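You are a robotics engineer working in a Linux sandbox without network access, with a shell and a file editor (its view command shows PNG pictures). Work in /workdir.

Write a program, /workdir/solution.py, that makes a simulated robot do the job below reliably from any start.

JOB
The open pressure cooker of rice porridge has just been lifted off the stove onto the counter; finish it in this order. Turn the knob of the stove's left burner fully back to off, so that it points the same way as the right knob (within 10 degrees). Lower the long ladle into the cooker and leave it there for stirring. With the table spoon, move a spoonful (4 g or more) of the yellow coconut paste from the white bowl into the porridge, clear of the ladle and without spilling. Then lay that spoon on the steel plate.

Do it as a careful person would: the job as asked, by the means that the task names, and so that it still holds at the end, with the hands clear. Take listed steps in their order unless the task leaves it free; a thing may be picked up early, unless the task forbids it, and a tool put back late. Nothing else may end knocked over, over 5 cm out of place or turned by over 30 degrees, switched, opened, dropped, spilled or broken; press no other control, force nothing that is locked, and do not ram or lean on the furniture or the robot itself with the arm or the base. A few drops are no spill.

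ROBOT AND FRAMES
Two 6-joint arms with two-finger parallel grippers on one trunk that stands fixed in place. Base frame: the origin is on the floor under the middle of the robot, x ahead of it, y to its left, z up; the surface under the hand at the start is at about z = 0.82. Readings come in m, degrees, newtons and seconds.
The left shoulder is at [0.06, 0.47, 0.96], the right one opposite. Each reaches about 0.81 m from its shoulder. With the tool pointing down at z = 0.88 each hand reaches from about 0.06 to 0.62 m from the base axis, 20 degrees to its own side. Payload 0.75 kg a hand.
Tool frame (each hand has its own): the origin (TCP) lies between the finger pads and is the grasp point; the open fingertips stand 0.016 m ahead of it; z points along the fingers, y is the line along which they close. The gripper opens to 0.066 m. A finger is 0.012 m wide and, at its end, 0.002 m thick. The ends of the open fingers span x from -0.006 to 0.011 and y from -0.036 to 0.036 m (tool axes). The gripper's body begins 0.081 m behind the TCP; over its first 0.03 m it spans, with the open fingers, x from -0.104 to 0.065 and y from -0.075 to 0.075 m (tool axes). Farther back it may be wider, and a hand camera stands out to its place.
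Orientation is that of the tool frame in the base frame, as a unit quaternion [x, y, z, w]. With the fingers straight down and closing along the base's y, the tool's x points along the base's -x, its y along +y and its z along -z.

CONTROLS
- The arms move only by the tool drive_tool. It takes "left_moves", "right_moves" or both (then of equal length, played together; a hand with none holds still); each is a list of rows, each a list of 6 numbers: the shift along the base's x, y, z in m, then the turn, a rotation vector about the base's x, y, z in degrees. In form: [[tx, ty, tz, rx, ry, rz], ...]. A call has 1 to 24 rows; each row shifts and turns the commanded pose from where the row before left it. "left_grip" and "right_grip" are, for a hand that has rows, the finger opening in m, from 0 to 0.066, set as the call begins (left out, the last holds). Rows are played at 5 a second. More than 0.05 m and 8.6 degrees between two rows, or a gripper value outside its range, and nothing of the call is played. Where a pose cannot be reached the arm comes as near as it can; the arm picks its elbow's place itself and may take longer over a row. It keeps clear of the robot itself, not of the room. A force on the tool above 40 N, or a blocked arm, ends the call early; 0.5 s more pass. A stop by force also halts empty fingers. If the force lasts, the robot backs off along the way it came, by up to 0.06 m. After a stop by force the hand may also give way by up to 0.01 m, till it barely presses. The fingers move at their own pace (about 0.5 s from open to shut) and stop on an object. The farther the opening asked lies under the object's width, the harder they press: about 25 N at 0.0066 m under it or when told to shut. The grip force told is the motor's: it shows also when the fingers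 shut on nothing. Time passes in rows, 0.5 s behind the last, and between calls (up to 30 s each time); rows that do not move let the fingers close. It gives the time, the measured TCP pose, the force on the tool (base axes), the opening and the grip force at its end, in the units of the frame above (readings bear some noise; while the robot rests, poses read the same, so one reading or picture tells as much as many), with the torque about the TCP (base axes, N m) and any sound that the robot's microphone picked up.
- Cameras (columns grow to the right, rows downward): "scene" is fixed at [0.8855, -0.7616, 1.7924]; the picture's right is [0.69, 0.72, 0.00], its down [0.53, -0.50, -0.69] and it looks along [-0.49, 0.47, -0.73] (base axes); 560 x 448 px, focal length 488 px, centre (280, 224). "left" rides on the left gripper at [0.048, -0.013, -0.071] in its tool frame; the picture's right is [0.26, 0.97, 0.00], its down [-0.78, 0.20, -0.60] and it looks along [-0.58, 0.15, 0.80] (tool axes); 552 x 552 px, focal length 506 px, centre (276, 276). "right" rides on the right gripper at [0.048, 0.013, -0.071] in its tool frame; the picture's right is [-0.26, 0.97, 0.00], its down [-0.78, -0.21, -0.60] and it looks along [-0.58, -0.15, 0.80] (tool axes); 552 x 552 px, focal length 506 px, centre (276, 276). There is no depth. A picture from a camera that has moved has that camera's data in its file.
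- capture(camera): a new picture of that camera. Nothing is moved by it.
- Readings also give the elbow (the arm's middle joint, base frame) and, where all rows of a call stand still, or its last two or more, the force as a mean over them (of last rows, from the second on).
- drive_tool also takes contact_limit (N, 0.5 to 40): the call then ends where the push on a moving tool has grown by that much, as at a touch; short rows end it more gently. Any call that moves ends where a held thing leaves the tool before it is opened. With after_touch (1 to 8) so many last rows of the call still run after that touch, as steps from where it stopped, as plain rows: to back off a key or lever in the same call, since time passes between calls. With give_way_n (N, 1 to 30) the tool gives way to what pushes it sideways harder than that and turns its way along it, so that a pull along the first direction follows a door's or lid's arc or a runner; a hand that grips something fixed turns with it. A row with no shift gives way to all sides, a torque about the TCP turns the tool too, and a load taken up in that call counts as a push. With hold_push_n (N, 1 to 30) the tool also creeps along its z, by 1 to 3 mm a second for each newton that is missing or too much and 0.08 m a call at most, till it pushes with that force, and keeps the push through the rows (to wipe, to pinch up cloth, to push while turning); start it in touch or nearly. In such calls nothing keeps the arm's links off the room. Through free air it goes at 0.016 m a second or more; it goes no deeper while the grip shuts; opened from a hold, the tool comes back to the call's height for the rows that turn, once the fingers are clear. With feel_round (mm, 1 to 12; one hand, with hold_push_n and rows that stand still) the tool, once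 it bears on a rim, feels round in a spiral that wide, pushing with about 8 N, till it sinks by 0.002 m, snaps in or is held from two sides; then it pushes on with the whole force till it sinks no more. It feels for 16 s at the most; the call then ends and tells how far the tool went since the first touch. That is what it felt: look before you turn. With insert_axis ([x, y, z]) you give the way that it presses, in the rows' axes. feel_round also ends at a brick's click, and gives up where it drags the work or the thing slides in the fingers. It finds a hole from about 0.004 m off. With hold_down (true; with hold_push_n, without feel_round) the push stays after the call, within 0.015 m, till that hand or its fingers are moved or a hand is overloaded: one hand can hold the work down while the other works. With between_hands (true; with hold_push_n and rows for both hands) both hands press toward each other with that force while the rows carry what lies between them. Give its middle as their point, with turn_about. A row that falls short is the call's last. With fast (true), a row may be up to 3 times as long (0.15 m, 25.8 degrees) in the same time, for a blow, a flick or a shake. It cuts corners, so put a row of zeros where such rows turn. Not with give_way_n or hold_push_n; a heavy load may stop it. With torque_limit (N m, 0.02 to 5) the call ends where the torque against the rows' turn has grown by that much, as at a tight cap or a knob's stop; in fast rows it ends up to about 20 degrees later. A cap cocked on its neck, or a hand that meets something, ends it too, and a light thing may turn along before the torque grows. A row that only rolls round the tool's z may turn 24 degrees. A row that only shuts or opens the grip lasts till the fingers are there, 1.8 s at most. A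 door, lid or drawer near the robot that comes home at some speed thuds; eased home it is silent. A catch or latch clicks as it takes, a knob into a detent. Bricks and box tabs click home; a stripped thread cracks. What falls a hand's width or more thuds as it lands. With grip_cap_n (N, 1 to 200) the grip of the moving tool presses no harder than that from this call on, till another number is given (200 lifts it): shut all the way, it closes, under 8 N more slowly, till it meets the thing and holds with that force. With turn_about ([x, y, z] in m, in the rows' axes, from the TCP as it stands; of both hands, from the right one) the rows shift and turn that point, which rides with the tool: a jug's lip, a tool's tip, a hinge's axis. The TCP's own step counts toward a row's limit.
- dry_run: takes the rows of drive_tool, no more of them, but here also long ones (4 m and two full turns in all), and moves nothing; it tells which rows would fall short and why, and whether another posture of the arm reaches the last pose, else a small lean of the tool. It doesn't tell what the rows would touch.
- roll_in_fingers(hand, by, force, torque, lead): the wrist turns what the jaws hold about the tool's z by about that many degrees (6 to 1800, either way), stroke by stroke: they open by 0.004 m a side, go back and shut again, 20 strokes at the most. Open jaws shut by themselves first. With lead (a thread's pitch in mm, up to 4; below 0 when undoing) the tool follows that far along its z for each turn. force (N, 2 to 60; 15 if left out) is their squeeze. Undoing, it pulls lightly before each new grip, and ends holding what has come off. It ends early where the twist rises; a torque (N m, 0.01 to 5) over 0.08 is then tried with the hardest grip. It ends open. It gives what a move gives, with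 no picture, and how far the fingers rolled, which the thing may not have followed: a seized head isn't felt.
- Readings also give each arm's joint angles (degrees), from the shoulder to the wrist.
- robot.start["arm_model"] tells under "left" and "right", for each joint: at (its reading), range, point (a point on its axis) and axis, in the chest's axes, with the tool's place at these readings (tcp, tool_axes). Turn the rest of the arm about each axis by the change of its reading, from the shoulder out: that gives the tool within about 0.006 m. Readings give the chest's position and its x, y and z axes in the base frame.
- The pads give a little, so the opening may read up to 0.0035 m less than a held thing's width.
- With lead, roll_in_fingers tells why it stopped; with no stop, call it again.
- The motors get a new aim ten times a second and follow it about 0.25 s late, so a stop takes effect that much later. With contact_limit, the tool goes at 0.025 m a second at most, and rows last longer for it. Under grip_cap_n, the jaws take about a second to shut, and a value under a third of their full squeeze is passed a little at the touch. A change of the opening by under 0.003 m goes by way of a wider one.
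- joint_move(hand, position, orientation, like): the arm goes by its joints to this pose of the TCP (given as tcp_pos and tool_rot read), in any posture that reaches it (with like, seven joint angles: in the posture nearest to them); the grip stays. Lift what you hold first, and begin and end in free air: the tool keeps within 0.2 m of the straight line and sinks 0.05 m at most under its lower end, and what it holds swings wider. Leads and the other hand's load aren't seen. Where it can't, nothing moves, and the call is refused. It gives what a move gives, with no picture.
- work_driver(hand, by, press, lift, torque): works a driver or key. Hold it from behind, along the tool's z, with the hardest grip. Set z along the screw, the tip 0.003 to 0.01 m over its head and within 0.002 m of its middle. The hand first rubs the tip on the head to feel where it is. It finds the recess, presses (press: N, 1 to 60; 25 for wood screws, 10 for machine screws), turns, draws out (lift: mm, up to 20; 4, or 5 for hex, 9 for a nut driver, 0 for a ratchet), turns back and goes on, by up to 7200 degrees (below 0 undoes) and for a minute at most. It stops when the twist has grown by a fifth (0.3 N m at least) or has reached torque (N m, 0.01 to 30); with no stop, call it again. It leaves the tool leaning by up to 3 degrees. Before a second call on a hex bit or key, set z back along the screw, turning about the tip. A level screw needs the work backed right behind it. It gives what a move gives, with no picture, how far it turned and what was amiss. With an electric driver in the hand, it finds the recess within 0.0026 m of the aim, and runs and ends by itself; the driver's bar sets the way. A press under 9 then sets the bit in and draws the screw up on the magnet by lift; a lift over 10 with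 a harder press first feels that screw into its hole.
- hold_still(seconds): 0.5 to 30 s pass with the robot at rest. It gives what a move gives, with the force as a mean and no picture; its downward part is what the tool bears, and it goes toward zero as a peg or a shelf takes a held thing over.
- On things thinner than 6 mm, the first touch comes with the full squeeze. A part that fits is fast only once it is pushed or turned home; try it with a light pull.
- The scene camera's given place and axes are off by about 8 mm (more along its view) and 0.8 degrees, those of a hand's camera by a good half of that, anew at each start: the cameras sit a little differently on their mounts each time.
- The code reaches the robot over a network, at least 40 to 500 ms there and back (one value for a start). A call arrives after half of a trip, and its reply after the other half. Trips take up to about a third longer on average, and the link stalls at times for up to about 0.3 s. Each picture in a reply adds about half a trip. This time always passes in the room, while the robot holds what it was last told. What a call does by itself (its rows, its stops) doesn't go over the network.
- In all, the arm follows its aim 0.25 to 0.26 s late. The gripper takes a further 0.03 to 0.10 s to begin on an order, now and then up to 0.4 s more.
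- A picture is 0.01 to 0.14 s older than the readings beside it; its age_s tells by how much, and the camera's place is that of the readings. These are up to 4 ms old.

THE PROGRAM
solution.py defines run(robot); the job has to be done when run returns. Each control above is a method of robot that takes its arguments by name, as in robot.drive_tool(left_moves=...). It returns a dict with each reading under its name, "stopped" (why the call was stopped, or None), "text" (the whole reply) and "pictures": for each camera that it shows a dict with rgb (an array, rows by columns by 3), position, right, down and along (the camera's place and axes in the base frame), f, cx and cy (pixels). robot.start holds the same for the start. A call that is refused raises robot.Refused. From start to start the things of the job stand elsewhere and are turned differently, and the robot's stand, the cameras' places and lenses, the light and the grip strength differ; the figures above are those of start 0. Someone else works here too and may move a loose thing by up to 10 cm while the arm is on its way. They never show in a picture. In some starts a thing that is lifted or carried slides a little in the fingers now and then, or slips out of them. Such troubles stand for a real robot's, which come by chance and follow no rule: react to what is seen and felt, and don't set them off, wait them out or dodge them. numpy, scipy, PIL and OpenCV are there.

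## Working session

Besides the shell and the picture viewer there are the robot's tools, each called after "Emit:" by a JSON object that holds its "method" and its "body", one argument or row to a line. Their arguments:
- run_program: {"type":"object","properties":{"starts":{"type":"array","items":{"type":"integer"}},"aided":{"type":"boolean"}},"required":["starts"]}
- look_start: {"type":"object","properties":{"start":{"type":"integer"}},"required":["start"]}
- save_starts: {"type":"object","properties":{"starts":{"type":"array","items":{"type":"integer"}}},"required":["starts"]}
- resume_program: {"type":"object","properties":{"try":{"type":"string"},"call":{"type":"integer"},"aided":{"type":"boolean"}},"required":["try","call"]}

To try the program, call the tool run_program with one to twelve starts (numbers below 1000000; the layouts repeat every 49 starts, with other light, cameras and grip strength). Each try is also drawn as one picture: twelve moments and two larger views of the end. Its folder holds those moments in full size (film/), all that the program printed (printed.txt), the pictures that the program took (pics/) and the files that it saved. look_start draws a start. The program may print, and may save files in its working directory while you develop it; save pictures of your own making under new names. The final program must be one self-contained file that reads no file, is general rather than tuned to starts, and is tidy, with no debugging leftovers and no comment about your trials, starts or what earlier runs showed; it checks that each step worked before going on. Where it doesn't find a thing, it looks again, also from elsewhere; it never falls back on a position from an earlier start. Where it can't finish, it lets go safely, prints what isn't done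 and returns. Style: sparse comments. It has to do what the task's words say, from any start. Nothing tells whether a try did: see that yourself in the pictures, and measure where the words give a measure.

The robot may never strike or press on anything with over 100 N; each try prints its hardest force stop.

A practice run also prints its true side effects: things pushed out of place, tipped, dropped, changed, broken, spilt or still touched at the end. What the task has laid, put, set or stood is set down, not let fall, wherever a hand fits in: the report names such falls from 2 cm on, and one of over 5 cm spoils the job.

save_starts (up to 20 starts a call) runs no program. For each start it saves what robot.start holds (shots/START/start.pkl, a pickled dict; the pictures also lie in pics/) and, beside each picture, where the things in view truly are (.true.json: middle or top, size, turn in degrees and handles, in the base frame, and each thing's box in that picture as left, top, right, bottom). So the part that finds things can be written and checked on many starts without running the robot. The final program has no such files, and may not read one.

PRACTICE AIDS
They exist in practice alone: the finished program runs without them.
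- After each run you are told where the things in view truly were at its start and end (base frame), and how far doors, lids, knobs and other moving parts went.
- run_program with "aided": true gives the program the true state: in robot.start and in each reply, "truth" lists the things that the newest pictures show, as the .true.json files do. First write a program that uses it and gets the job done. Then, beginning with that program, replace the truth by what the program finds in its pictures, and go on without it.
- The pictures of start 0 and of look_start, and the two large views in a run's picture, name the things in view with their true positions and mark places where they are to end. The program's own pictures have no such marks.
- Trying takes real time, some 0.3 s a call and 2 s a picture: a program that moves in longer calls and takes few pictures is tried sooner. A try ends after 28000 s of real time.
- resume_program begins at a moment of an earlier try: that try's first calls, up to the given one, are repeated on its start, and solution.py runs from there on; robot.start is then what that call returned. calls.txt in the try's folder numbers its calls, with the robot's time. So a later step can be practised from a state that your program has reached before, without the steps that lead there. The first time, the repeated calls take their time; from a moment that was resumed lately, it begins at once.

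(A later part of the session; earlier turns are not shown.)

```bash
cd /workdir; wc -l src/*.py; cat src/1_kin.py src/2_see.py
```

```text
  156 src/1_kin.py
  351 src/2_see.py
   95 src/3_knob.py
  386 src/5_arm.py
  160 src/6_job.py
  191 src/7_pick.py
  166 src/8_steps.py
   16 src/9_run.py
 1521 total
"""Turn the left burner off, put the ladle in the cooker, add a spoonful of paste, lay the spoon on the plate."""
import itertools

import cv2
import numpy as np
from scipy.ndimage import map_coordinates
from scipy.optimize import least_squares
from scipy.spatial.transform import Rotation

COUNTER = 0.82
UP = np.array([0.0, 0.0, 1.0])
MM, DEG = 1e-3, np.pi / 180
OPEN = 0.066


class Trouble(Exception):
    """A step cannot be finished."""


# ---------------------------------------------------------------- geometry

def rx(a):
    c, s = np.cos(a), np.sin(a)
    return np.array([[1, 0, 0], [0, c, -s], [0, s, c]])


def ry(a):
    c, s = np.cos(a), np.sin(a)
    return np.array([[c, 0, s], [0, 1, 0], [-s, 0, c]])


def rz(a):
    c, s = np.cos(a), np.sin(a)
    return np.array([[c, -s, 0], [s, c, 0], [0, 0, 1]])


def turn(w):
    return Rotation.from_rotvec(w).as_matrix()


def rotvec(R):
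    return Rotation.from_matrix(R).as_rotvec()


def norm(v):
    return np.linalg.norm(v, axis=-1)


class Pose:
    def __init__(self, p=(0, 0, 0), R=np.eye(3)):
        self.p, self.R = np.array(p, float), R

    def __matmul__(self, other):
        if isinstance(other, Pose):
            return Pose(self.p + self.R @ other.p, self.R @ other.R)
        return self.p + np.asarray(other) @ self.R.T

    def __add__(self, shift):
        return Pose(self.p + shift, self.R)

    def __sub__(self, shift):
        return Pose(self.p - shift, self.R)

    @property
    def inverse(self):
        return Pose(-self.R.T @ self.p, self.R.T)

    @property
    def heading(self):
        return bearing(self.R[:, 0])

    @property
    def roll(self):
        return np.arctan2(self.R[2, 1], self.R[2, 2]) / DEG

    def nudged(self, x):
        return Pose(self.p + x[:3], turn(x[3:]) @ self.R)

    def to(self, other):
        return np.r_[other.p - self.p, rotvec(other.R @ self.R.T)]


def lying(p, heading, dip=0.0, roll=0.0):
    """Pose of a thing whose x runs along the heading, dipped below level and rolled about itself."""
    return Pose(p, rz(heading * DEG) @ ry(dip * DEG) @ rx(roll * DEG))


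def bearing(v):
    return np.arctan2(v[1], v[0]) / DEG


def toward(heading):
    return rz(heading * DEG)[:, 0]


def pointing(heading, dip, roll=0.0):
    """Tool axes with the fingers along the heading, dipped below level, and the camera underneath."""
    return rz(heading * DEG) @ ry((90 + dip) * DEG) @ rz(roll * DEG)


# ---------------------------------------------------------------- arm kinematics

UPPER, UPPER_SKEW, FORE, HAND = 0.3059, 11.23 * DEG, 0.30, 0.1998
LIMITS = np.array([[-170, 170], [-100, 69.5], [25, 160], [-170, 170], [6, 123], [-173, 173]]) * DEG
SHOULDER = {'left': np.array([0.06, 0.47, 0.96]), 'right': np.array([0.06, -0.47, 0.96])}
SIGN = {'left': np.array([-1, 1, 1, -1, 1, -1]), 'right': np.ones(6)}
MOUNT = {'left': Pose([0.048, -0.0127, -0.071], turn(np.array([-31.19, -23.97, 72.45]) * DEG)),
         'right': Pose([0.048, 0.0127, -0.071], turn(np.array([-25.67, -33.40, 100.81]) * DEG))}
TIP = np.array([0.003, 0.0, 0.016])


def chain(side, q):
    """Tool pose, and a point on each joint's axis and that axis."""
    waist = rz(q[0])
    elbow = SHOULDER[side] + waist @ ry(q[1] + UPPER_SKEW)[:, 2] * UPPER
    fore = waist @ ry(q[1] + q[2]) @ rz(q[3])
    wrist = elbow + fore[:, 2] * FORE
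    R = fore @ ry(q[4]) @ rz(q[5])
    points = np.array([SHOULDER[side], SHOULDER[side], elbow, wrist, wrist, wrist])
    axes = np.array([UP, waist[:, 1], waist[:, 1], fore[:, 2], fore[:, 1], R[:, 2]])
    return Pose(wrist + R[:, 2] * HAND, R), points, axes


def forward(side, q):
    return chain(side, q)[0]


def solve_joints(side, tool):
    """Joint angles for a tool pose, or None where it is out of range."""
    w = tool.p - tool.R[:, 2] * HAND - SHOULDER[side]
    c = (w @ w - UPPER ** 2 - FORE ** 2) / (2 * UPPER * FORE)
    if abs(c) > 1:
        return None
    bend = np.arccos(c)
    waist = np.arctan2(w[1], w[0])
    shoulder = np.arccos(w[2] / norm(w)) - np.arctan2(FORE * np.sin(bend), UPPER + FORE * c) - UPPER_SKEW
    M = (rz(waist) @ ry(shoulder + bend + UPPER_SKEW)).T @ tool.R
    q = np.array([waist, shoulder, bend + UPPER_SKEW, np.arctan2(M[1, 2], M[0, 2]),
                  np.arccos(np.clip(M[2, 2], -1, 1)), np.arctan2(M[2, 1], -M[2, 0])])
    return q if (q > LIMITS[:, 0]).all() and (q < LIMITS[:, 1]).all() else None


def shoulder_load(side, q):
    tool, points, _ = chain(side, q)
    out = (np.array([points[2], points[3], tool.p]) - SHOULDER[side]) @ [np.cos(q[0]), np.sin(q[0]), 0]
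    return out @ [8.3, 8.8, 4.4]


def trailing(side, q, sliding):
    """How far the soft joints stay behind their command, by gravity and by friction."""
    load = shoulder_load(side, q)
    sag = np.array([0, -0.17 * load, -0.4, 0, -0.25, 0])
    friction = np.array([0.14, 0.28 + 0.105 * abs(load), 0.52, 0.06, 0.15, 0.06])
    return (sag + friction * sliding) * DEG


# ---------------------------------------------------------------- outlines

class Shape:
    """An outline that runs anticlockwise seen from above. Polarity 1: brighter inside, -1: darker, 0: either.

    With a wall angle (degrees from level), only that part of a rim counts whose outer wall is hidden.
    On a shiny thing, which also mirrors dark wood, warm colour counts as bright, and the outermost edge is taken."""

    def __init__(self, lines, spacing, polarity=0, wall=None, shiny=False, faint=0.12):
        points, tangents = [], []
        for line in lines:
            line = np.asarray(line, float)
            run = np.r_[0, np.cumsum(norm(np.diff(line, axis=0)))]
            at = np.arange(spacing / 2, run[-1], spacing)
            part = np.searchsorted(run, at) - 1
            along = (line[part + 1] - line[part]) / np.diff(run)[part, None]
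            points.append(line[part] + along * (at - run[part])[:, None])
            tangents.append(along)
        self.points, self.tangents = np.vstack(points), np.vstack(tangents)
        self.polarity, self.shiny, self.faint = polarity, shiny, faint
        self.outward = np.cross(self.tangents, UP)
        self.wall = None if wall is None else self.outward * np.sin(wall * DEG) - UP * np.cos(wall * DEG)


def ring(radius, start=0, end=360):
    a = np.linspace(start, end, 181) * DEG
    return np.c_[np.cos(a), np.sin(a), 0 * a] * radius


def both_sides(profile):
    return np.vstack([profile[::-1], profile[1:] * [1, -1, 1]])


def finger_edges(gap):
    edge = np.array([[14.2, 18.6, -20], [8, 0, 16], [-2.3, -0.2, 15.4], [-20.4, 5, -35]]) * MM + [0, gap / 2, 0]
    return [edge, edge * [1, -1, 1]]


RIM_RADIUS = {'bowl': 0.066, 'plate': 0.104, 'cooker': 0.09}
HEIGHT = {'bowl': 0.879, 'plate': 0.84, 'cooker': 0.96, 'knob': 0.873}
# A utensil's frame lies on the counter under its middle, x toward its bowl. Profiles give x, half width and height.
PROFILE = {'ladle': np.array([(-159, 0, 2.5), (-156, 8.5, 2.5), (-150, 14, 2.5), (-140, 15.5, 2.5), (-100, 14.6, 2.5),
                              (-60, 14, 4.5), (-20, 12.8, 10.5), (30, 11.5, 19), (75, 10.7, 27), (90, 11.4, 29.5)]) * MM,
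           'spoon': np.array([(-94.5, 0, 3), (-93, 3.2, 3), (-89, 6.3, 2.7), (-70, 6.1, 2.7), (-45, 5.4, 6),
                              (-15, 4.1, 11.2), (15, 3.1, 16.4), (27, 3.1, 17.5), (33, 4.1, 16.5), (38, 9.6, 15.2),
                              (47, 16.5, 14.2), (54, 19, 13.8), (62, 19.7, 13.6), (75, 17.4, 13.7), (86, 12, 13.8),
                              (92, 7, 14), (94.5, 0, 14)]) * MM}
PROFILE['upturned ladle'] = np.c_[PROFILE['ladle'][:, :2], np.array([2, 2, 2.5, 3, 7.5, 10.5, 9.7, 7.5, 5.3, 4.6]) * MM]
NECK = {'ladle': 0.09, 'upturned ladle': 0.09, 'spoon': 0.033}
# For either way that the ladle may lie, the pose of an upright one with its handle along the same line.
UPRIGHT = {'ladle': Pose(), 'upturned ladle': lying((-0.006, 0, -0.005), 0, 12.7)}
CUP, CUP_RADIUS, SCOOP = np.array([0.124, 0, 0.036]), 0.0345, np.array([0.062, 0, 0.0136])
SHAPES = {'ladle': Shape([both_sides(PROFILE['ladle']), lying(CUP, 0, -10) @ ring(CUP_RADIUS, -155, 155)], 0.004, 1),
          'upturned ladle': Shape([both_sides(PROFILE['upturned ladle']), ring(CUP_RADIUS, -155, 155) + [0.125, 0, 0.005]],
                                  0.004, faint=0.07),
          'spoon': Shape([both_sides(PROFILE['spoon'])], 0.002, 1, shiny=True),
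          'bowl': Shape([ring(RIM_RADIUS['bowl'])], 0.003, 1, wall=66),
          'plate': Shape([ring(RIM_RADIUS['plate'])], 0.005, 1, wall=50),
          'cooker': Shape([ring(RIM_RADIUS['cooker'])], 0.004, -1),
          'handles': Shape([both_sides(np.array(profile) * MM) for profile in (
              [(266, 0, -10), (262, 12, -10), (250, 16, -10), (185, 16, -10), (105, 23, -10)],
              [(-140, 0, -10), (-136, 15, -10), (-105, 20, -10)])], 0.004)}


# ---------------------------------------------------------------- pictures

class View:
    def __init__(self, picture, pose=None):
        self.rgb = np.asarray(picture['rgb'], np.float32)
        axes = np.array([picture['right'], picture['down'], picture['along']], float).T
        self.pose = pose or Pose(picture['position'], Rotation.from_matrix(axes).as_matrix())
        self.f, self.centre = picture['f'], np.array([picture['cx'], picture['cy']]) - 0.5
        self.grey, self.warm = (cv2.GaussianBlur(self.rgb @ np.float32(mix), (0, 0), 1.0)
                                for mix in ([1 / 3, 1 / 3, 1 / 3], [1.3, 0.3, -0.6]))
        self.free = np.zeros(self.grey.shape, np.float32)
        self.free[3:-3, 3:-3] = 1

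    def project(self, points):
        c = (np.asarray(points) - self.pose.p) @ self.pose.R
        return c[..., :2] / np.maximum(c[..., 2:], 1e-3) * self.f + self.centre

    def on_plane(self, uv, point, normal=UP):
        uv = (np.asarray(uv, float) - self.centre) / self.f
        ray = np.concatenate([uv, np.ones(uv.shape[:-1] + (1,))], -1) @ self.pose.R.T
        return self.pose.p + ray * ((point - self.pose.p) @ normal / (ray @ normal))[..., None]

    def sample(self, image, uv):
        return map_coordinates(image, [uv[..., 1], uv[..., 0]], order=1, mode='nearest')

    def colours(self, points):
        """Colours at those of the points that are in sight."""
        uv = self.project(points)
        uv = np.rint(uv[self.sample(self.free, uv) > 0.99]).astype(int)
        return self.rgb[uv[:, 1], uv[:, 0]]

    def hide(self, corners, margin=4):
        covered = cv2.fillPoly(np.zeros(self.grey.shape, np.uint8), [np.int32(np.clip(corners, -9999, 9999))], 1)
        self.free = self.free * (1 - cv2.dilate(covered, np.ones((2 * margin + 1,) * 2, np.uint8)))

    def hide_hull(self, points, margin):
        ahead = points[(self.pose.inverse @ points)[:, 2] > 0.01]
        if len(ahead):
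            self.hide(cv2.convexHull(np.int32(self.project(ahead)))[:, 0], margin)

    def hide_fingers(self, tool, gap):
        for edge in finger_edges(gap):
            a, b, c, d = self.project(tool @ edge)
            far = [b + (a - b) / norm(a - b) * 900, c + (d - c) / norm(d - c) * 900]
            self.hide([far[0], b, c, far[1], far[0] + far[1] - b])

    def trace(self, shape, pose):
        """The outline's pixels, their outward normals, and which of them are in sight."""
        points = pose @ shape.points
        uv = self.project(points)
        along = self.project(points + shape.tangents @ pose.R.T * 1e-4) - uv
        normal = np.c_[-along[:, 1], along[:, 0]] / np.maximum(norm(along), 1e-9)[:, None]
        seen = self.sample(self.free, uv) > 0.99
        if shape.wall is not None:
            seen &= ((self.pose.p - points) * (shape.wall @ pose.R.T)).sum(1) < 0.05 * norm(self.pose.p - points)
        return uv, normal, seen

    def edges(self, uv, normal, reach, shape):
        """Offset and relative strength of the best edge across each outline pixel."""
        steps = np.arange(-reach - 1, reach + 1.01, 0.25)
        across = uv[:, None] + normal[:, None] * steps[:, None]
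        side = np.c_[-normal[:, 1], normal[:, 0]][:, None] * 1.5
        value = sum(self.sample(self.warm if shape.shiny else self.grey, across + k * side) for k in (-1, 0, 1)) / 3
        drop = (value[:, :-8] - value[:, 8:]) * (self.sample(self.free, across[:, 4:-4]) > 0.99)
        drop = drop * shape.polarity if shape.polarity else np.abs(drop)
        strength, out = drop / (value[:, 4:-4] + 30), steps[4:-4] / reach
        if shape.shiny:
            peak = (drop >= np.roll(drop, 1, 1)) & (drop >= np.roll(drop, -1, 1))
            drop = np.tanh(strength / 0.25) * peak * (1 + 0.2 * out)
        best = (drop * (1 - 0.4 * out ** 2)).argmax(1)
        return steps[4:-4][best], strength[np.arange(len(uv)), best]

    def flatten(self, image, origin, cell, size):
        """The picture laid onto a plane: columns along the origin's x, rows along its y."""
        camera = self.pose.inverse @ origin
        lens = np.array([[self.f, 0, self.centre[0]], [0, self.f, self.centre[1]], [0, 0, 1]])
        warp = lens @ np.c_[camera.R[:, :2] * cell, camera.p]
        return cv2.warpPerspective(image, warp, tuple(size), flags=cv2.INTER_LINEAR | cv2.WARP_INVERSE_MAP)


def spread(shift, tilt, spin=None):
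    """Standard deviations of a pose from mm and degrees."""
    return np.r_[np.broadcast_to(shift, 3) * MM, np.array([tilt, tilt, tilt if spin is None else spin]) * DEG]


def align(view, points, targets, normals, pose, guess, doubt, noise=0.7):
    """Robust fit of a pose to pixel targets, held near a guess. Gives the pose, its information and the misses."""
    prior = np.linalg.inv(doubt) if doubt.ndim == 2 else np.diag(doubt ** -2.0)
    for softness in (3, 2, 1.2, 1):
        world = pose @ points
        c = view.pose.inverse @ world
        miss = ((targets - view.project(world)) * normals).sum(1)
        push = np.c_[normals, -(normals * c[:, :2]).sum(1) / c[:, 2]] * view.f / c[:, 2:] @ view.pose.R.T
        J = np.c_[push, np.cross(world - pose.p, push)]
        weight = min(1, 25 / max(len(points), 1)) / (noise ** 2 + (miss / softness) ** 2)
        information = J.T @ (J * weight[:, None])
        pose = pose.nudged(np.linalg.solve(information + prior, J.T @ (weight * miss) + prior @ pose.to(guess)))
    return pose, information, miss


def fit(view, shape, guess, doubt, reaches=(12, 7, 4, 2.5)):
    """Pull an outline onto the picture's edges. The pose carries its information, support and visible share."""
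    pose, information = guess, np.zeros((6, 6))
    for reach in reaches:
        uv, normal, seen = view.trace(shape, pose)
        offset, strength = view.edges(uv, normal, reach, shape)
        use = seen & (strength > shape.faint)
        targets = uv + normal * offset[:, None]
        pose, information, miss = align(view, shape.points[use], targets[use], normal[use], pose, guess, doubt,
                                        max(0.7, reach / 4))
    use[use] = np.abs(miss) < 1.5 * reaches[-1] / 2.5
    pose.information, pose.seen, pose.agree = information, seen, use
    pose.share, pose.support = seen.mean(), use.sum() / max(seen.sum(), 1)
    return pose


def search(view, shape, height, headings=(0,), count=4, cell=0.002, least=0.3):
    """The most promising places for an outline lying level at this height."""
    lift = 0.8 * shape.points[:, 2].max()
    grid = np.stack(np.meshgrid(np.arange(0.12, 0.63, 0.02), np.arange(-0.9, 0.9, 0.02), height + lift), -1).reshape(-1, 3)
    grid = grid[view.sample(view.free, view.project(grid)) > 0.5]
    if not len(grid):
        return []
    corner = grid.min(0) - [0.06, 0.06, 0]
    size = np.ceil((grid.max(0) + 0.06 - corner)[:2] / cell).astype(int)
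    origin = Pose(corner - [cell / 4, cell / 4, 0])
    level = np.log(np.maximum(view.warm if shape.shiny else view.grey, 0) + 30)
    flat = cv2.GaussianBlur(view.flatten(level, origin, cell / 2, size * 2), (0, 0), 0.8)
    free = cv2.erode(view.flatten(view.free, origin, cell / 2, size * 2), np.ones((7, 7), np.uint8)) > 0.99
    gradient = (cv2.Sobel(flat, -1, 1, 0) + 1j * cv2.Sobel(flat, -1, 0, 1)) * free / 8
    field = gradient ** 2 / (np.abs(gradient) ** 2 + (25 * cell) ** 2)
    layers = [cv2.GaussianBlur(cv2.resize(np.float32(part), tuple(size), interpolation=cv2.INTER_AREA), (0, 0), 1.2)
              for part in (field.real, field.imag, free)]
    sight = grid.mean(0) - view.pose.p
    best, best_heading = np.full(size[::-1], -1.0), np.zeros(size[::-1])
    for heading in headings:
        points, outward = shape.points @ rz(heading * DEG).T, shape.outward @ rz(heading * DEG).T
        cells = np.rint((points - (points[:, 2:] - lift) * sight / sight[2])[:, :2] / cell).astype(int)
        low = np.minimum(cells.min(0), 0)
        wanted = (outward[:, 0] + 1j * outward[:, 1]) ** 2
        sums = []
        for layer, values in zip(layers, (wanted.real, wanted.imag, 1)):
            kernel = np.zeros((np.maximum(cells.max(0), 0) - low + 1)[::-1], np.float32)
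            np.add.at(kernel, tuple((cells - low).T[::-1]), values / len(cells))
            sums.append(cv2.filter2D(layer, -1, kernel, anchor=tuple(-low), borderType=cv2.BORDER_CONSTANT))
        score = (sums[0] + sums[1]) / np.sqrt(np.maximum(sums[2], least))
        best_heading[score > best] = heading
        best = np.maximum(best, score)
    found = []
    for _ in range(count):
        row, column = np.unravel_index(best.argmax(), best.shape)
        found.append(lying(corner + [column * cell, row * cell, -lift], best_heading[row, column]))
        cv2.circle(best, (int(column), int(row)), int(0.015 / cell), -1, -1)
    return found


def find_mount(picture, side, gap):
    """The hand camera's true place on the tool, from where it sees the fingers."""
    nominal = MOUNT[side]
    view = View(picture, nominal)
    shape = Shape([edge - nominal.p for edge in finger_edges(gap)], 0.0012, faint=0.025)
    level = cv2.GaussianBlur(np.log(view.rgb + 20), (0, 0), 1.3)
    field = ((cv2.Sobel(level, -1, 1, 0) + 1j * cv2.Sobel(level, -1, 0, 1)) ** 2).sum(2) / 64
    field /= np.abs(field) + 0.02 * np.sqrt(np.abs(field)) + 1e-9
    field = np.pad(cv2.GaussianBlur(np.dstack([field.real, field.imag]), (0, 0), 2.0), ((1, 1), (1, 1), (0, 0)))
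    normal = view.trace(shape, Pose(nominal.p))[1] @ [1, 1j]
    wanted = np.c_[(normal ** 2).real, (normal ** 2).imag][::2]
    steps = np.arange(-16, 16.1, 1) * MM
    shifts = np.stack(np.meshgrid(steps, steps, steps[::2]), -1).reshape(-1, 3) + nominal.p
    uv = np.clip(np.rint(view.project(shape.points[::2] + shifts[:, None])).astype(int) + 1, 0, len(field) - 1)
    inside = ((uv > 0) & (uv < len(field) - 1)).all(-1).sum(1)
    score = (field[uv[..., 1], uv[..., 0]] * wanted).sum((1, 2)) / np.sqrt(inside + 1)
    found = []
    for _ in range(8):
        shift = shifts[score.argmax()]
        score[norm(shifts - shift) < 0.003] = -1
        found.append(fit(view, shape, Pose(shift), spread(3, 0.3), (8, 5, 3, 2.5)))
    fingers = max(found, key=lambda pose: pose.support)
    mount = Pose(nominal.p) @ fingers.inverse @ nominal
    mount.support = fingers.support
    return mount


def is_yellow(rgb):
    r, g, b = np.moveaxis(rgb, -1, 0)
    return (np.minimum(r, g) - b > 0.16 * g + 8) & (g > 0.72 * r) & (g > 70)


def looks_like(view, name, pose):
    inside = view.colours(pose @ np.vstack([ring(RIM_RADIUS[name] * k) for k in (0.25, 0.5, 0.65, 0.8)]))
    if len(inside) < 40:
        return False
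    r, g, b = inside.T
    if name == 'plate':
        return ((g > 60) & (b > 0.7 * r)).mean() > 0.5
    return (is_yellow(inside) if name == 'bowl' else (r > 1.12 * g + 2) & (r > 1.12 * b + 2)).mean() > 0.07


def find_rim(view, name, doubt, near=None):
    guesses = search(view, SHAPES[name], HEIGHT[name], cell=0.004) + ([] if near is None else [Pose(near)])
    found = [fit(view, SHAPES[name], guess, doubt) for guess in guesses if near is None or norm(guess.p - near) < 0.16]
    found = [pose for pose in found
             if pose.support > 0.6 and pose.share > 0.3 and pose.p[0] < 0.66 and looks_like(view, name, pose)]
    return max(found, key=lambda pose: pose.support * np.sqrt(pose.share), default=None)


def confirm_rim(view, name, doubt, place):
    """Where a vessel is known to stand, a short arc of its rim will do."""
    pose = fit(view, SHAPES[name], Pose(place), doubt, (20, 12, 7, 4, 2.5))
    return pose if pose.support > 0.75 and pose.share > 0.15 and norm(pose.p - place) < 0.015 else None


def handle_heading(view, cooker, expected):
    """The way that the cooker's long handle points."""
    def score(swing):
        uv, normal, seen = view.trace(SHAPES['handles'], lying(cooker, expected + swing))
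        strength = view.edges(uv, normal, 2.5, SHAPES['handles'])[1]
        return (np.tanh(strength / 0.25) * seen).mean() - 0.002 * abs(swing)

    return expected + max(range(-60, 61, 2), key=score)


def disc(radius):
    """Points a square millimetre apart."""
    points = np.array(list(itertools.product(range(-110, 111), range(-110, 111), [0]))) * MM
    return points[norm(points) < radius]


def lump_grams(view, spoon, bowl):
    """Paste on the spoon, from the length of the oval lump that is as bright as the bowl's. A smear is duller."""
    paste = view.colours(bowl + disc(0.035) - UP * 0.03)
    level = np.median(paste[is_yellow(paste), 1]) if is_yellow(paste).any() else 220
    view.hide_hull(bowl + ring(RIM_RADIUS['bowl']), 0)
    rgb = cv2.GaussianBlur(view.rgb, (0, 0), 0.7)
    grey, green, yellow = rgb.mean(2) / level, rgb[..., 1] / level, is_yellow(rgb) * view.free
    scoop = spoon @ SCOOP
    sight = (scoop - view.pose.p) / norm(scoop - view.pose.p)
    arc = ring(1, -5, 185)[::9]
    outward = arc * [0.6, 1, 0] / norm(arc * [0.6, 1, 0])[:, None] * 0.9 * MM
    middles = np.array(list(itertools.product(range(-16, 28), np.arange(-12, 12, 0.7), [0])))[:, None] * MM
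    best = (0.55, 0)
    for tilt, half in itertools.product((-4, 8), np.arange(7, 21, 0.75) * MM):
        up = np.cross(spoon.R @ ry(-tilt * DEG)[:, 0], sight)
        up *= np.sign(up[2]) / norm(up)
        along = np.cross(up, sight)
        plane = Pose(scoop, np.c_[along * np.sign(along @ spoon.R[:, 0]), up, sight])
        oval = arc * [half, 0.6 * half, 0]
        inner, outer, core = (view.project(plane @ (middles + points)) for points in (oval - outward, oval + outward, oval / 2))
        edge = np.clip((view.sample(grey, inner) - view.sample(grey, outer)) / 0.1, 0, 1)
        bright = np.clip((view.sample(green, inner) - 0.72) / 0.12, 0, 1)
        # Some small oval fits any highlight, so a larger one is preferred.
        best = max(best, (((edge * bright).mean(1) * view.sample(yellow, core).mean(1)).max() + 18 * min(half, 0.014), half))
    return (best[1] / 0.008) ** 3


def flecks(view, middle, radius):
    """Square millimetres of paste on a level disc."""
    r, g, b = view.colours(middle + disc(radius)).T
    return int(((g > 0.82 * r) & (b < 0.62 * g - 4) & (g > 45)).sum())


def soundness(name, pose, whole=True):
    """The support of the worst part of a utensil's outline: its bowl or a side of its handle."""
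    x, y = SHAPES[name].points[:, :2].T
    parts = x > NECK[name], (x < NECK[name]) & (y > 0), (x < NECK[name]) & (y < 0)
    if not whole:
        parts = [part & pose.seen for part in parts if (part & pose.seen).sum() > 7]
    return min((pose.agree[part].sum() / max(pose.seen[part].sum(), 0.4 * part.sum()) for part in parts), default=0)


def best_fit(view, name, guesses, doubt, whole=True):
    """The soundest fit from these guesses. The spoon may lie rolled to one side."""
    found = []
    for guess in guesses:
        reach = max(0.004 * view.f / norm(guess @ [0.03, 0, 0] - view.pose.p), 5)
        rolling = np.r_[0, 0, 0, guess.R[:, 0]] * (6 if name == 'spoon' else 2) * DEG
        for roll in (0, -14, 14) if name == 'spoon' and whole else (0,):
            found.append(fit(view, SHAPES[name], guess @ lying((0, 0, 0), 0, 0, roll), doubt + np.outer(rolling, rolling),
                             (reach, 0.6 * reach, max(0.3 * reach, 3), 2.5)))
    for pose in found:
        pose.name, pose.merit = name, soundness(name, pose, whole) + pose.support
    best, least = soundest(found), (0.45, 0.62) if whole else (0.35, 0.5)
    return best if best and soundness(name, best, whole) > least[0] and best.support > least[1] else None


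def soundest(fits):
    return max(filter(None, fits), key=lambda pose: pose.merit, default=None)
```

```bash
cd /workdir; cat src/3_knob.py src/5_arm.py
```

```text
# ---------------------------------------------------------------- the knob's dial

# The dial's frame lies on the stove's front at the knob's axis, with the base's axes.
HIGH_ENDS = np.array([[0, 23.0, 0], [0, 47.4, 0]]) * MM
OFF_LABEL = np.array([0, 0, 23.4]) * MM
FIN_FRONT, MARK_RADIUS = -26 * MM, 9.4 * MM
FACING = np.array([[0, 0, 1.0], [1, 0, 0], [0, 1, 0]])


def print_at(view, image, dial, middle, size, wider, gaps, axes=FACING):
    """Middle and half of the long axis, in the dial's frame, of the brightest print in a window (sizes in mm).

    What is wider than the given box is background; gaps between letters are closed."""
    cell = 0.4

    def box(*sides):
        return np.ones([int(side / cell / 2) * 2 + 1 for side in sides[::-1]], np.uint8)

    window = Pose(middle - axes @ np.r_[size, 0] * MM / 2, axes)
    flat, free = (view.flatten(a, dial @ window, cell * MM, np.int32(np.divide(size, cell))) for a in (image, view.free))
    flat = cv2.morphologyEx(flat, cv2.MORPH_TOPHAT, box(*wider)) * free
    flat -= np.median(flat)
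    peak = np.sort(flat, None)[-60]
    count, labels = cv2.connectedComponents(cv2.morphologyEx(np.uint8(flat > 0.5 * peak), cv2.MORPH_CLOSE, box(gaps, 0)))
    if peak < 8 or count < 2:
        return None
    weight = np.clip(flat / peak - 0.25, 0, 0.5)
    patch = cv2.dilate(np.uint8(labels == np.bincount(labels.flat, weight.flat)[1:].argmax() + 1), box(1, 1))
    rows, columns = np.nonzero(patch)
    if free[rows, columns].min() < 0.5:
        return None
    at, weight = np.c_[columns, rows] * cell * MM, weight[rows, columns]
    sizes, directions = np.linalg.eigh(np.cov(at.T, aweights=weight, ddof=0))
    half = directions[:, 1] * np.sign(directions[0, 1]) * np.sqrt(3 * sizes[1])
    return window @ np.r_[np.average(at, 0, weight), 0], axes[:, :2] @ half


def find_mark(view, white, dial):
    """The white line on the knob's fin: bright, with the fin dark on both sides and at its other end."""
    turns = np.array([rx((90 - angle) * DEG) @ FACING for angle in range(-20, 125, 5)])
    strips = np.array([[(r + shift, side, 0) for r in range(-4, 5, 2)]
                       for shift, side in ((0, 0), (0, 3.3), (0, -3.3), (-14, 0))]) * MM
    shifts = np.array(list(itertools.product([0], range(-4, 5), range(-4, 5)))) * MM + [FIN_FRONT, 0, 0]
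    middles = turns[:, None, :, 0] * MARK_RADIUS + shifts
    points = middles[:, :, None, None] + np.einsum('aij,spj->aspi', turns, strips)[:, None]
    level = np.log(view.sample(white, view.project(dial @ points)) + 15).mean(-1)
    score = level[..., 0] - level[..., 1:].max(-1)
    a, b = np.unravel_index(score.argmax(), score.shape)
    return print_at(view, white, dial, middles[a, b], (20, 6), (8, 8), 0, turns[a]) if score[a, b] > 0.12 else None


def read_dial(view, orange, guess, doubt):
    """Fit the dial to its HIGH and OFF prints and the knob's mark; the pose carries the knob's angle from OFF."""
    white, dial = cv2.GaussianBlur(view.rgb.min(2), (0, 0), 0.7), guess
    for stage in range(5):
        angle = None
        high = print_at(view, orange, dial, HIGH_ENDS.mean(0), (46, 24), (12, 12), 4)
        if high is None or not 0.008 < high[1][1] < 0.018:
            return None
        pairs = list(zip(HIGH_ENDS, (high[0] - high[1], high[0] + high[1])))
        off = stage > 0 and print_at(view, white, dial, OFF_LABEL, (36, 14) if stage < 3 else (24, 9), (18, 0), 3)
        if off and 0.004 < off[1][1] < 0.01:
            pairs.append((OFF_LABEL, off[0]))
        mark = stage > 2 and find_mark(view, white, dial)
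        if mark and 0.004 < norm(mark[1]) < 0.011:
            along = mark[1] / norm(mark[1])
            angle = np.arctan2(along[1], along[2]) / DEG
            pairs.append((along * MARK_RADIUS + [FIN_FRONT, 0, 0], mark[0]))
        points, seen = (np.repeat(part, 2, 0) for part in zip(*pairs))
        noise = 0.5 + 0.25 * MM * view.f / norm(dial.p - view.pose.p)
        dial, information, miss = align(view, points, view.project(dial @ seen), np.tile(np.eye(2), (len(pairs), 1)),
                                        dial, guess, doubt, noise)
    agree = np.abs(miss).reshape(-1, 2).max(1) < 4 * noise
    dial.information, dial.support, dial.angle = information, agree.sum() / 4, angle if agree[-1] else None
    return dial


def find_dial(view, doubt, near=None):
    """The dial of the leftmost knob in the picture, or of the one near a place."""
    r, g, b = np.moveaxis(cv2.GaussianBlur(view.rgb, (0, 0), 0.8), -1, 0)
    orange = np.min([r - b, 2 * (g - b), 3 * (r - g)], 0)
    blur = 0.003 * view.f / (0.45 if near is None else norm(near - view.pose.p))
    tint = np.maximum(orange, -10) / (r + 40) * view.free
    score = cv2.GaussianBlur(tint, (0, 0), blur) - cv2.GaussianBlur(tint, (0, 0), 4 * blur)
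    peaks = np.argwhere((score == cv2.dilate(score, np.ones((int(6 * blur),) * 2, np.uint8))) & (score > 0.03))
    found = []
    for uv in sorted(peaks[:, ::-1], key=lambda uv: -score[uv[1], uv[0]]):
        plane = (UP * HEIGHT['knob'], UP) if near is None else (near, FACING[:, 2])
        place = view.on_plane(uv, *plane) - HIGH_ENDS.mean(0)
        if (0.5 < place[0] < 0.8 if near is None else norm(place - near) < 0.07) and len(found) < 5:
            found.append(read_dial(view, orange, Pose(place), doubt))
    found = [dial for dial in found if dial and dial.support > 0.7]
    return max(found, key=lambda dial: dial.support + dial.p[1], default=None)


# ---------------------------------------------------------------- clearance

def hand_points(side, gap):
    """Points on the gripper, in the tool frame, each with a radius."""
    grid = itertools.product
    rail = [(x, y, z, 0) for x, y, z in grid((-33, 30), range(-76, 77, 19), (-78, -100))]
    camera = [(65, MOUNT[side].p[1] / MM + y, z, 0) for y, z in grid((-12, 12), (-70, -93))]
    housing = [(x, y, z, 0) for x, y, z in grid((-115, -75), (-25, 25), (-95, -135))]
    fingers = [(x, y * (gap / MM / 2 + 28), -50, 0) for x, y in grid((-30, 28), (-1, 1))]
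    wrist = [(0, 0, z, 32) for z in range(-120, -201, -20)]
    return np.array(rail + camera + housing + fingers + wrist) * MM


def balls(name, pose):
    """Spheres that stand for a utensil at a pose."""
    along, _, height = PROFILE[name].T
    x = np.linspace(along[0], along[-1], 14)
    points, radii = np.c_[x, 0 * x, np.interp(x, along, height)], np.full(14, 0.003)
    if name != 'spoon':
        points, radii = np.vstack([points, CUP]), np.r_[radii, CUP_RADIUS]
    return np.c_[pose @ points, radii]


def ease(q):
    """Degrees by which a posture stays off the joints' ends and off a straight elbow or wrist."""
    if q is None:
        return -90
    return min(*((q - LIMITS[:, 0]) / DEG - [0, 0, 15, 0, 4, 0]), *((LIMITS[:, 1] - q) / DEG))


def beyond(sideways, above):
    return np.where((sideways > 0) & (above > 0), np.hypot(sideways, above), np.maximum(sideways, above))


def room_left(points, places, handle):
    """Distance of each point from the robot's base and from the things at these places, given the heading of the cooker's handle."""
    xy, z = points[:, :2], points[:, 2]
    gaps = [beyond(xy[:, 0] - 0.17, z - 0.835)]
    gaps += [beyond(norm(xy - shoulder[:2]) - 0.065, z - 0.99) for shoulder in SHOULDER.values()]
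    for name, place in places.items():
        if name == 'knob':
            gaps += [beyond(place[0] - xy[:, 0], z - 0.905), beyond(place[0] + 0.03 - xy[:, 0], z - 0.94)]
        elif name == 'cooker':
            out = norm(xy - place[:2])
            gaps += [beyond(out - 0.095, z - 0.962), beyond(out - 0.108, np.abs(z - 0.954) - 0.008)]
            along = np.clip((points - place) @ toward(handle), -0.12, 0.25)
            aside = norm((points - place - along[:, None] * toward(handle))[:, :2])
            gaps.append(beyond(aside - 0.025, np.abs(z - 0.94) - 0.025))
        elif name in RIM_RADIUS:
            gaps.append(beyond(norm(xy - place[:2]) - RIM_RADIUS[name], z - HEIGHT[name]))
    return np.min(gaps, 0)


# ---------------------------------------------------------------- one arm with its camera

LANDMARKS = list(HEIGHT)
SIGHTINGS = itertools.count(1)


class Arm:
    """Poses here are true ones: the readings are put right by a Kalman filter fed with sightings of landmarks."""

    def __init__(self, robot, side):
        self.robot, self.side = robot, side
        # Joint offsets, shoulder flex per N m, camera turn about the fingertips, then x and y of each landmark.
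        self.state = np.zeros(10 + 2 * len(LANDMARKS))
        self.doubt = np.diag(np.r_[np.array([0.6, 0.7, 0.7, 1.6, 1.6, 3.5, 0.08, 0.35, 0.35, 0.35]) * DEG,
                                   np.ones(2 * len(LANDMARKS))] ** 2)
        self.sliding, self.trust = np.zeros(6), 0.8
        self.places, self.seen_at, self.handle, self.obstacles = {}, {}, -114, np.zeros((0, 4))
        self.held = self.in_hand = self.as_taken = None
        self.read(robot.start)
        self.command = self.holding()
        self.mount = find_mount(robot.start['pictures'][side], side, self.gap)

    def read(self, reply):
        self.reading = np.delete(reply[self.side + '_joint angles'], 2) * DEG * SIGN[self.side]
        self.gap = reply[self.side + '_finger_gap']

    def error(self, q):
        return self.state[:6] + np.eye(6)[1] * self.state[6] * (shoulder_load(self.side, q) - 5)

    @property
    def joints(self):
        return self.reading + self.error(self.reading)

    @property
    def tool(self):
        return forward(self.side, self.joints)

    # ---- seeing

    def aim_view(self, view):
        view.pose = self.tool @ Pose(TIP, turn(self.state[7:10])) @ Pose(-TIP) @ self.mount
        return view

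    def look(self, picture=None):
        view = self.aim_view(View(picture or self.robot.capture(camera=self.side)['pictures'][self.side]))
        view.hide_fingers(self.tool, self.gap)
        if self.held == 'spoon':
            self.follow_spoon(view)
        if self.held:
            view.hide_hull(self.tool @ self.in_hand @ SHAPES[self.held].points, 8)
        return view

    def follow_spoon(self, view):
        """Allow for the spoon having tipped down between the pads since it was taken."""
        def tipped(angle):
            return Pose(R=ry(angle * DEG)) @ self.as_taken

        guesses = [self.tool @ tipped(angle) @ Pose([slid, 0, 0]) for angle in range(-4, 29, 4) for slid in (0, -0.01)]
        seen = best_fit(view, 'spoon', guesses, np.diag(spread(2.5, 2) ** 2), whole=False)
        if seen:
            drop = (SCOOP - (self.tool @ self.as_taken).inverse @ seen @ SCOOP)[2] / MM
            self.in_hand = tipped((drop + 2) / 1.35 if drop > 7 else 0)

    def hide_from(self, view):
        """Leave out of another camera's view what the arm and its load cover."""
        body = self.body(self.joints, self.gap)
        for part in (body[:-7], body[-7:]):
            view.hide_hull((part[:, None, :3] + part[:, None, 3:] * ring(1)[::20] @ view.pose.R.T).reshape(-1, 3), 2)

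    def effect(self, point):
        """How the pose of a thing seen at this point follows the filter's state."""
        tool, points, axes = chain(self.side, self.joints)
        points = np.vstack([points, points[1], [tool @ TIP] * 3])
        axes = np.vstack([axes, axes[1] * (shoulder_load(self.side, self.reading) - 5), tool.R.T])
        return np.pad(np.hstack([np.cross(axes, point - points), axes]).T, ((0, 0), (0, 2 * len(LANDMARKS))))

    def sighting_doubt(self, point):
        H = self.effect(point)
        return H @ self.doubt @ H.T + np.diag(spread([25, 25, 4], 0.7) ** 2)

    def learn(self, name, pose):
        k = slice(10 + 2 * LANDMARKS.index(name), 12 + 2 * LANDMARKS.index(name))
        H = self.effect(pose.p)
        play = H[:, :6] * np.array([0.1, 0.15, 0.15, 0.3, 0.3, 0.3]) * DEG
        noise = (np.linalg.inv(pose.information + np.diag(spread(300, 60) ** -2)) + play @ play.T
                 + np.diag(spread(1.2, 0.3) ** 2))
        H[:2, k] = -np.eye(2)
        for moved in (False, True):
            if moved or name not in self.places:
                self.assume(name, pose.p, 0.1)
            miss = pose.to(Pose(np.r_[self.state[k], HEIGHT[name]]))
            weight = np.linalg.inv(H @ self.doubt @ H.T + noise)
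            if miss @ weight @ miss < 22:
                gain = self.doubt @ H.T @ weight
                self.state += gain @ miss
                self.doubt -= gain @ H @ self.doubt
                break
        for i, other in enumerate(LANDMARKS):
            if other in self.places:
                self.places[other] = np.r_[self.state[10 + 2 * i:12 + 2 * i], HEIGHT[other]]

    def assume(self, name, place, doubt):
        k = slice(10 + 2 * LANDMARKS.index(name), 12 + 2 * LANDMARKS.index(name))
        self.state[k], self.doubt[k], self.doubt[:, k] = place[:2], 0, 0
        self.doubt[k, k] = np.eye(2) * doubt ** 2
        self.places[name] = np.r_[place[:2], HEIGHT[name]]

    def survey(self, view, *names):
        """Find landmarks in a fresh view and learn from them; gives those found, as they lie before the hand."""
        found = {}
        for name in names:
            doubt = self.sighting_doubt(self.places.get(name, view.pose @ [0, 0, 0.4]))
            if name == 'knob':
                pose = find_dial(view, doubt, self.places.get(name))
            else:
                pose = confirm_rim(view, name, doubt, self.places[name]) if self.held else find_rim(view, name, doubt)
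            if pose:
                found[name] = pose, view.pose.inverse @ pose
                self.learn(name, pose)
                self.seen_at[name] = next(SIGHTINGS)
                self.aim_view(view)
        for pose, seen in found.values():
            pose.p, pose.R = view.pose @ seen.p, view.pose.R @ seen.R
        return {name: pose for name, (pose, _) in found.items()}

    # ---- planning

    def body(self, q, gap, load=True):
        tool, points, _ = chain(self.side, q)
        hand = hand_points(self.side, gap)
        if self.held and load:
            hand = np.vstack([hand, balls(self.held, self.in_hand)])
        fore = np.c_[np.linspace(points[2], points[3], 7), np.full(7, 0.035)]
        return np.vstack([np.c_[tool @ hand[:, :3], hand[:, 3]], fore])

    def clearance(self, q, gap=OPEN, tips=True, but=None):
        """Least distance of the arm and its load from the room and the other arm, but for the vessel worked in."""
        if q is None:
            return -1.0
        gap = self.gap if self.held else gap
        body = self.body(q, gap, load=but is None)
        above = (body[:, 2] - body[:, 3]).min() - COUNTER
        if tips:
            ends = forward(self.side, q) @ [TIP + [0, gap / 2, 0], TIP - [0, gap / 2, 0]]
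            body = np.vstack([body, np.c_[ends, [0.005] * 2]])
        room = room_left(body[:, :3], {name: place for name, place in self.places.items() if name != but}, self.handle)
        apart = norm(body[:, None, :3] - self.obstacles[:, :3]) - self.obstacles[:, 3]
        return min(above, (np.minimum(room, apart.min(1, initial=1)) - body[:, 3]).min())

    def rate(self, way, **options):
        """Merit of a run of tool poses: 0 where it is well clear and easy on the joints, -inf where it will not do."""
        path = [self.solve(tool) for tool in way]
        easy = min(map(ease, path))
        clear = min(self.clearance(q, **options) for q in path) / MM if easy > 0 else 0
        return min(clear - 14, 0) + min(easy - 7, 0) if clear > 4 else -np.inf

    def best_way(self, ways, **options):
        """Of (liking, tool poses), the best that can be followed, with its merit."""
        best = (-np.inf, None)
        for liking, way in sorted(ways, key=lambda entry: -entry[0]):
            merit = liking + self.rate(way, **options) if liking > best[0] else -np.inf
            if merit > best[0] and self.lines(way[1:], begin=way[0]) is not None:
                best = merit, way
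        return best

    def mind(self, other, extra=np.zeros((0, 4))):
        """Take the other arm, where it stands now, and further spheres as obstacles."""
        self.obstacles = np.vstack([other.body(other.joints, OPEN)[::2] + [0, 0, 0, 0.025], extra,
                                    np.r_[other.tool.p, 0.05]])

    def solve(self, tool):
        return solve_joints(self.side, tool)

    def with_tips_at(self, posture, point):
        """The fingertips at a point with the wrist as in this posture, unless shoulder or elbow run out of range."""
        def miss(q):
            return np.r_[(forward(self.side, q) @ TIP - point) / MM, (q - posture)[3:] / DEG]

        low, high = LIMITS.T + np.array([[0, 0, 9, 0, 0, 0], [0, -1.2, 0, 0, 0, 0]]) * DEG
        return least_squares(miss, np.clip(posture, low + 1e-3, high - 1e-3), bounds=(low, high), xtol=1e-3).x

    def nearest(self, q, goal):
        """The posture near q that comes closest to a pose just out of range, or None."""
        def miss(q):
            return forward(self.side, q).to(goal) / spread(1, 2)

        found = least_squares(miss, np.clip(q, *(LIMITS + [1e-6, -1e-6]).T), bounds=LIMITS.T, max_nfev=20)
        return found.x if norm(found.fun) < 4 else None

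    def lines(self, waypoints, step=0.04, begin=None):
        """Joint angles along straight lines through the waypoints, or None. From a given beginning they are exact."""
        path, here = [self.solve(begin) if begin else self.joints], begin or self.tool
        for there in waypoints:
            x = here.to(there)
            count = int(max(norm(x[:3]) / step, norm(x[3:]) / min(7 * DEG, step * 6))) + 1
            for i in range(count):
                tool = here.nudged(x * (i + 1) / count)
                q = self.solve(tool)
                if q is None or np.abs(q - path[-1]).max() > 0.7:
                    q = None if begin else self.nearest(path[-1], tool)
                    if q is None:
                        return None
                path.append(q)
            here = there
        return path[1:]

    def sweep(self, a, b):
        """Joint angles evenly between two postures, a row apart."""
        poses = [forward(self.side, q) for q in np.linspace(a, b, 9)]
        steps = np.array([one.to(two) for one, two in zip(poses, poses[1:])])
        rows = np.maximum(norm(steps[:, :3]) / 0.046, norm(steps[:, 3:]) / (8 * DEG))
        rows = np.r_[0, np.cumsum(np.maximum(rows, np.abs(b - a).max() / (8 * 18 * DEG)) + 1e-6)]
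        shares = np.interp(np.linspace(0, rows[-1], int(rows[-1]) + 2)[1:], rows, np.linspace(0, 1, 9))
        return [a + (b - a) * share for share in shares]

    def route(self, goal):
        """A path to the goal that keeps as clear as its ends do, by way of higher poses if need be.

        A utensil is first drawn out from under what overhangs it."""
        ends = [self.joints, self.solve(goal)]
        if ends[1] is None:
            return None
        needed = [min(0.025, self.clearance(q) - 0.003) for q in ends]
        lowest = min(self.tool.p[2], goal.p[2], 0.95) - 0.01
        outs = [self.tool + toward(heading) * far for far in (0.02, 0.04, 0.07) for heading in range(0, 360, 45)]
        heights = sorted(itertools.product((0, 0.05, 0.1, 0.17, 0.25), repeat=2), key=sum)
        for out, (rise, fall) in itertools.product([None] + (outs if self.held and lowest < 0.94 else []), heights):
            vias = [(out, 0)] * bool(out) + [(out or self.tool, rise)] * bool(rise) + [(goal, fall)] * bool(fall)
            stops = [ends[0], *(self.raised(*via) for via in vias), ends[1]]
            if any(q is None for q in stops):
                continue
            path = [q for a, b in zip(stops, stops[1:]) for q in self.sweep(a, b)]
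            if all(self.clearance(q) > min(needed[0] + 0.006 * i, needed[1] + 0.006 * (len(path) - 1 - i), 0.025)
                   and forward(self.side, q).p[2] > lowest for i, q in enumerate(path)):
                return path
        return None

    def raised(self, tool, rise):
        inward = (SHOULDER[self.side] - tool.p) * [1, 1, 0]
        postures = (self.solve(tool + UP * rise + inward / norm(inward) * rise * k) for k in (0, 0.3, 0.7))
        return next((q for q in postures if q is not None), None)

    # ---- moving

    def holding(self):
        """The command that would hold the arm where it reads."""
        return forward(self.side, self.reading + trailing(self.side, self.reading, self.sliding))

    def play(self, path, grip=None, rest=0, free=True, **options):
        """Drive through joint angles, leading the command by what the joints trail. Gives the reason for a stop."""
        q, rows = self.reading, []
        for true in path:
            wanted = true - self.error(true)
            self.sliding = np.clip(self.sliding + (wanted - q) / (0.15 * DEG), -1, 1)
            q, before = wanted, self.command
            self.command = forward(self.side, q + trailing(self.side, q, self.sliding))
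            row = before.to(self.command) / [1, 1, 1, DEG, DEG, DEG]
            parts = int(max(norm(row[:3]) / 0.0495, norm(row[3:]) / 8.5)) + 1
            rows += [(row / parts).tolist()] * parts
        rows += [[0.0] * 6] * rest
        if grip is not None:
            options[self.side + '_grip'] = grip
        for i in range(0, len(rows), 24):
            self.reply = self.robot.drive_tool(**{self.side + '_moves': rows[i:i + 24]}, **options)
            self.read(self.reply)
            stop = self.reply['stopped'] or next((key for key in self.reply if 'out of reach' in key), None)
            if stop:
                self.sliding, self.trust = np.zeros(6), 0.8
                self.command = self.holding()
            if self.held and grip is None and self.gap < 0.0008:
                name, self.held = self.held, None
                raise Trouble(f'the {name} has slipped from the fingers')
            if stop:
                return stop
        if free and len(path):
            self.command = self.command.nudged(self.trust * self.command.to(self.holding()))
            self.trust = max(0.3, self.trust * 0.65)
        return None

    def move(self, *waypoints, step=0.04, **options):
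        path = self.lines(waypoints, step)
        if path is None:
            raise Trouble(f'the {self.side} arm cannot follow a path')
        return self.play(path, **options)

    def settle(self, goal, within=0.002):
        for _ in range(3):
            if norm(self.tool @ TIP - goal @ TIP) > within:
                self.command = self.command.nudged(0.5 * self.command.to(self.holding()))
                self.move(goal)

    def travel(self, goal, **options):
        for _ in range(3):
            path = self.route(goal)
            if path is None:
                break
            self.play(path, **options)
            if norm(self.tool.p - goal.p) < 0.025 and norm(self.tool.to(goal)[3:]) < 6 * DEG:
                return
        raise Trouble(f'the {self.side} arm finds no clear way')

    def watch(self, spot, distance, dip, heading=None):
        """Take a view of a spot from about this distance and direction."""
        heading = bearing(spot - SHOULDER[self.side]) if heading is None else heading
        changes = itertools.product((0, 15, -15, 35, -35), (0, -10, 10, -20, -30), (0, 0.06, 0.12, 0.2))
        for swing, tip, back in sorted(changes, key=lambda c: abs(c[0]) / 20 + abs(c[1]) / 10 + c[2] / 0.06):
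            sight = toward(heading + swing) * np.cos((dip + tip) * DEG) - UP * np.sin((dip + tip) * DEG)
            R = pointing(heading + swing, dip + tip + 36)
            R = turn(np.cross(R @ self.mount.R[:, 2], sight)) @ R
            goal = Pose(spot - sight * (distance + back) - R @ self.mount.p, R)
            q = self.solve(goal)
            if self.clearance(q) > 0.035 and ease(q) > 3 and self.route(goal):
                self.travel(goal, grip=OPEN)
                return self.look()
        return None

    def touch(self, goal):
        """Go slowly down through the goal till the counter is met. The joints' friction can feign a touch."""
        for force in (7, 8, 10, 13, 16, 20):
            self.move(goal - UP * 0.008, step=0.004, contact_limit=force, free=False)
            if self.tool.p[2] < goal.p[2] + 0.004:
                break

    def lower(self, goal):
        """Go slowly down a little past the goal, so that what is held comes to bear."""
        self.move(goal - UP * 0.003, step=0.005, free=False)

    def set_grip(self, gap):
        for _ in range(3):
            if not self.play([], grip=gap, rest=3):
                break
```

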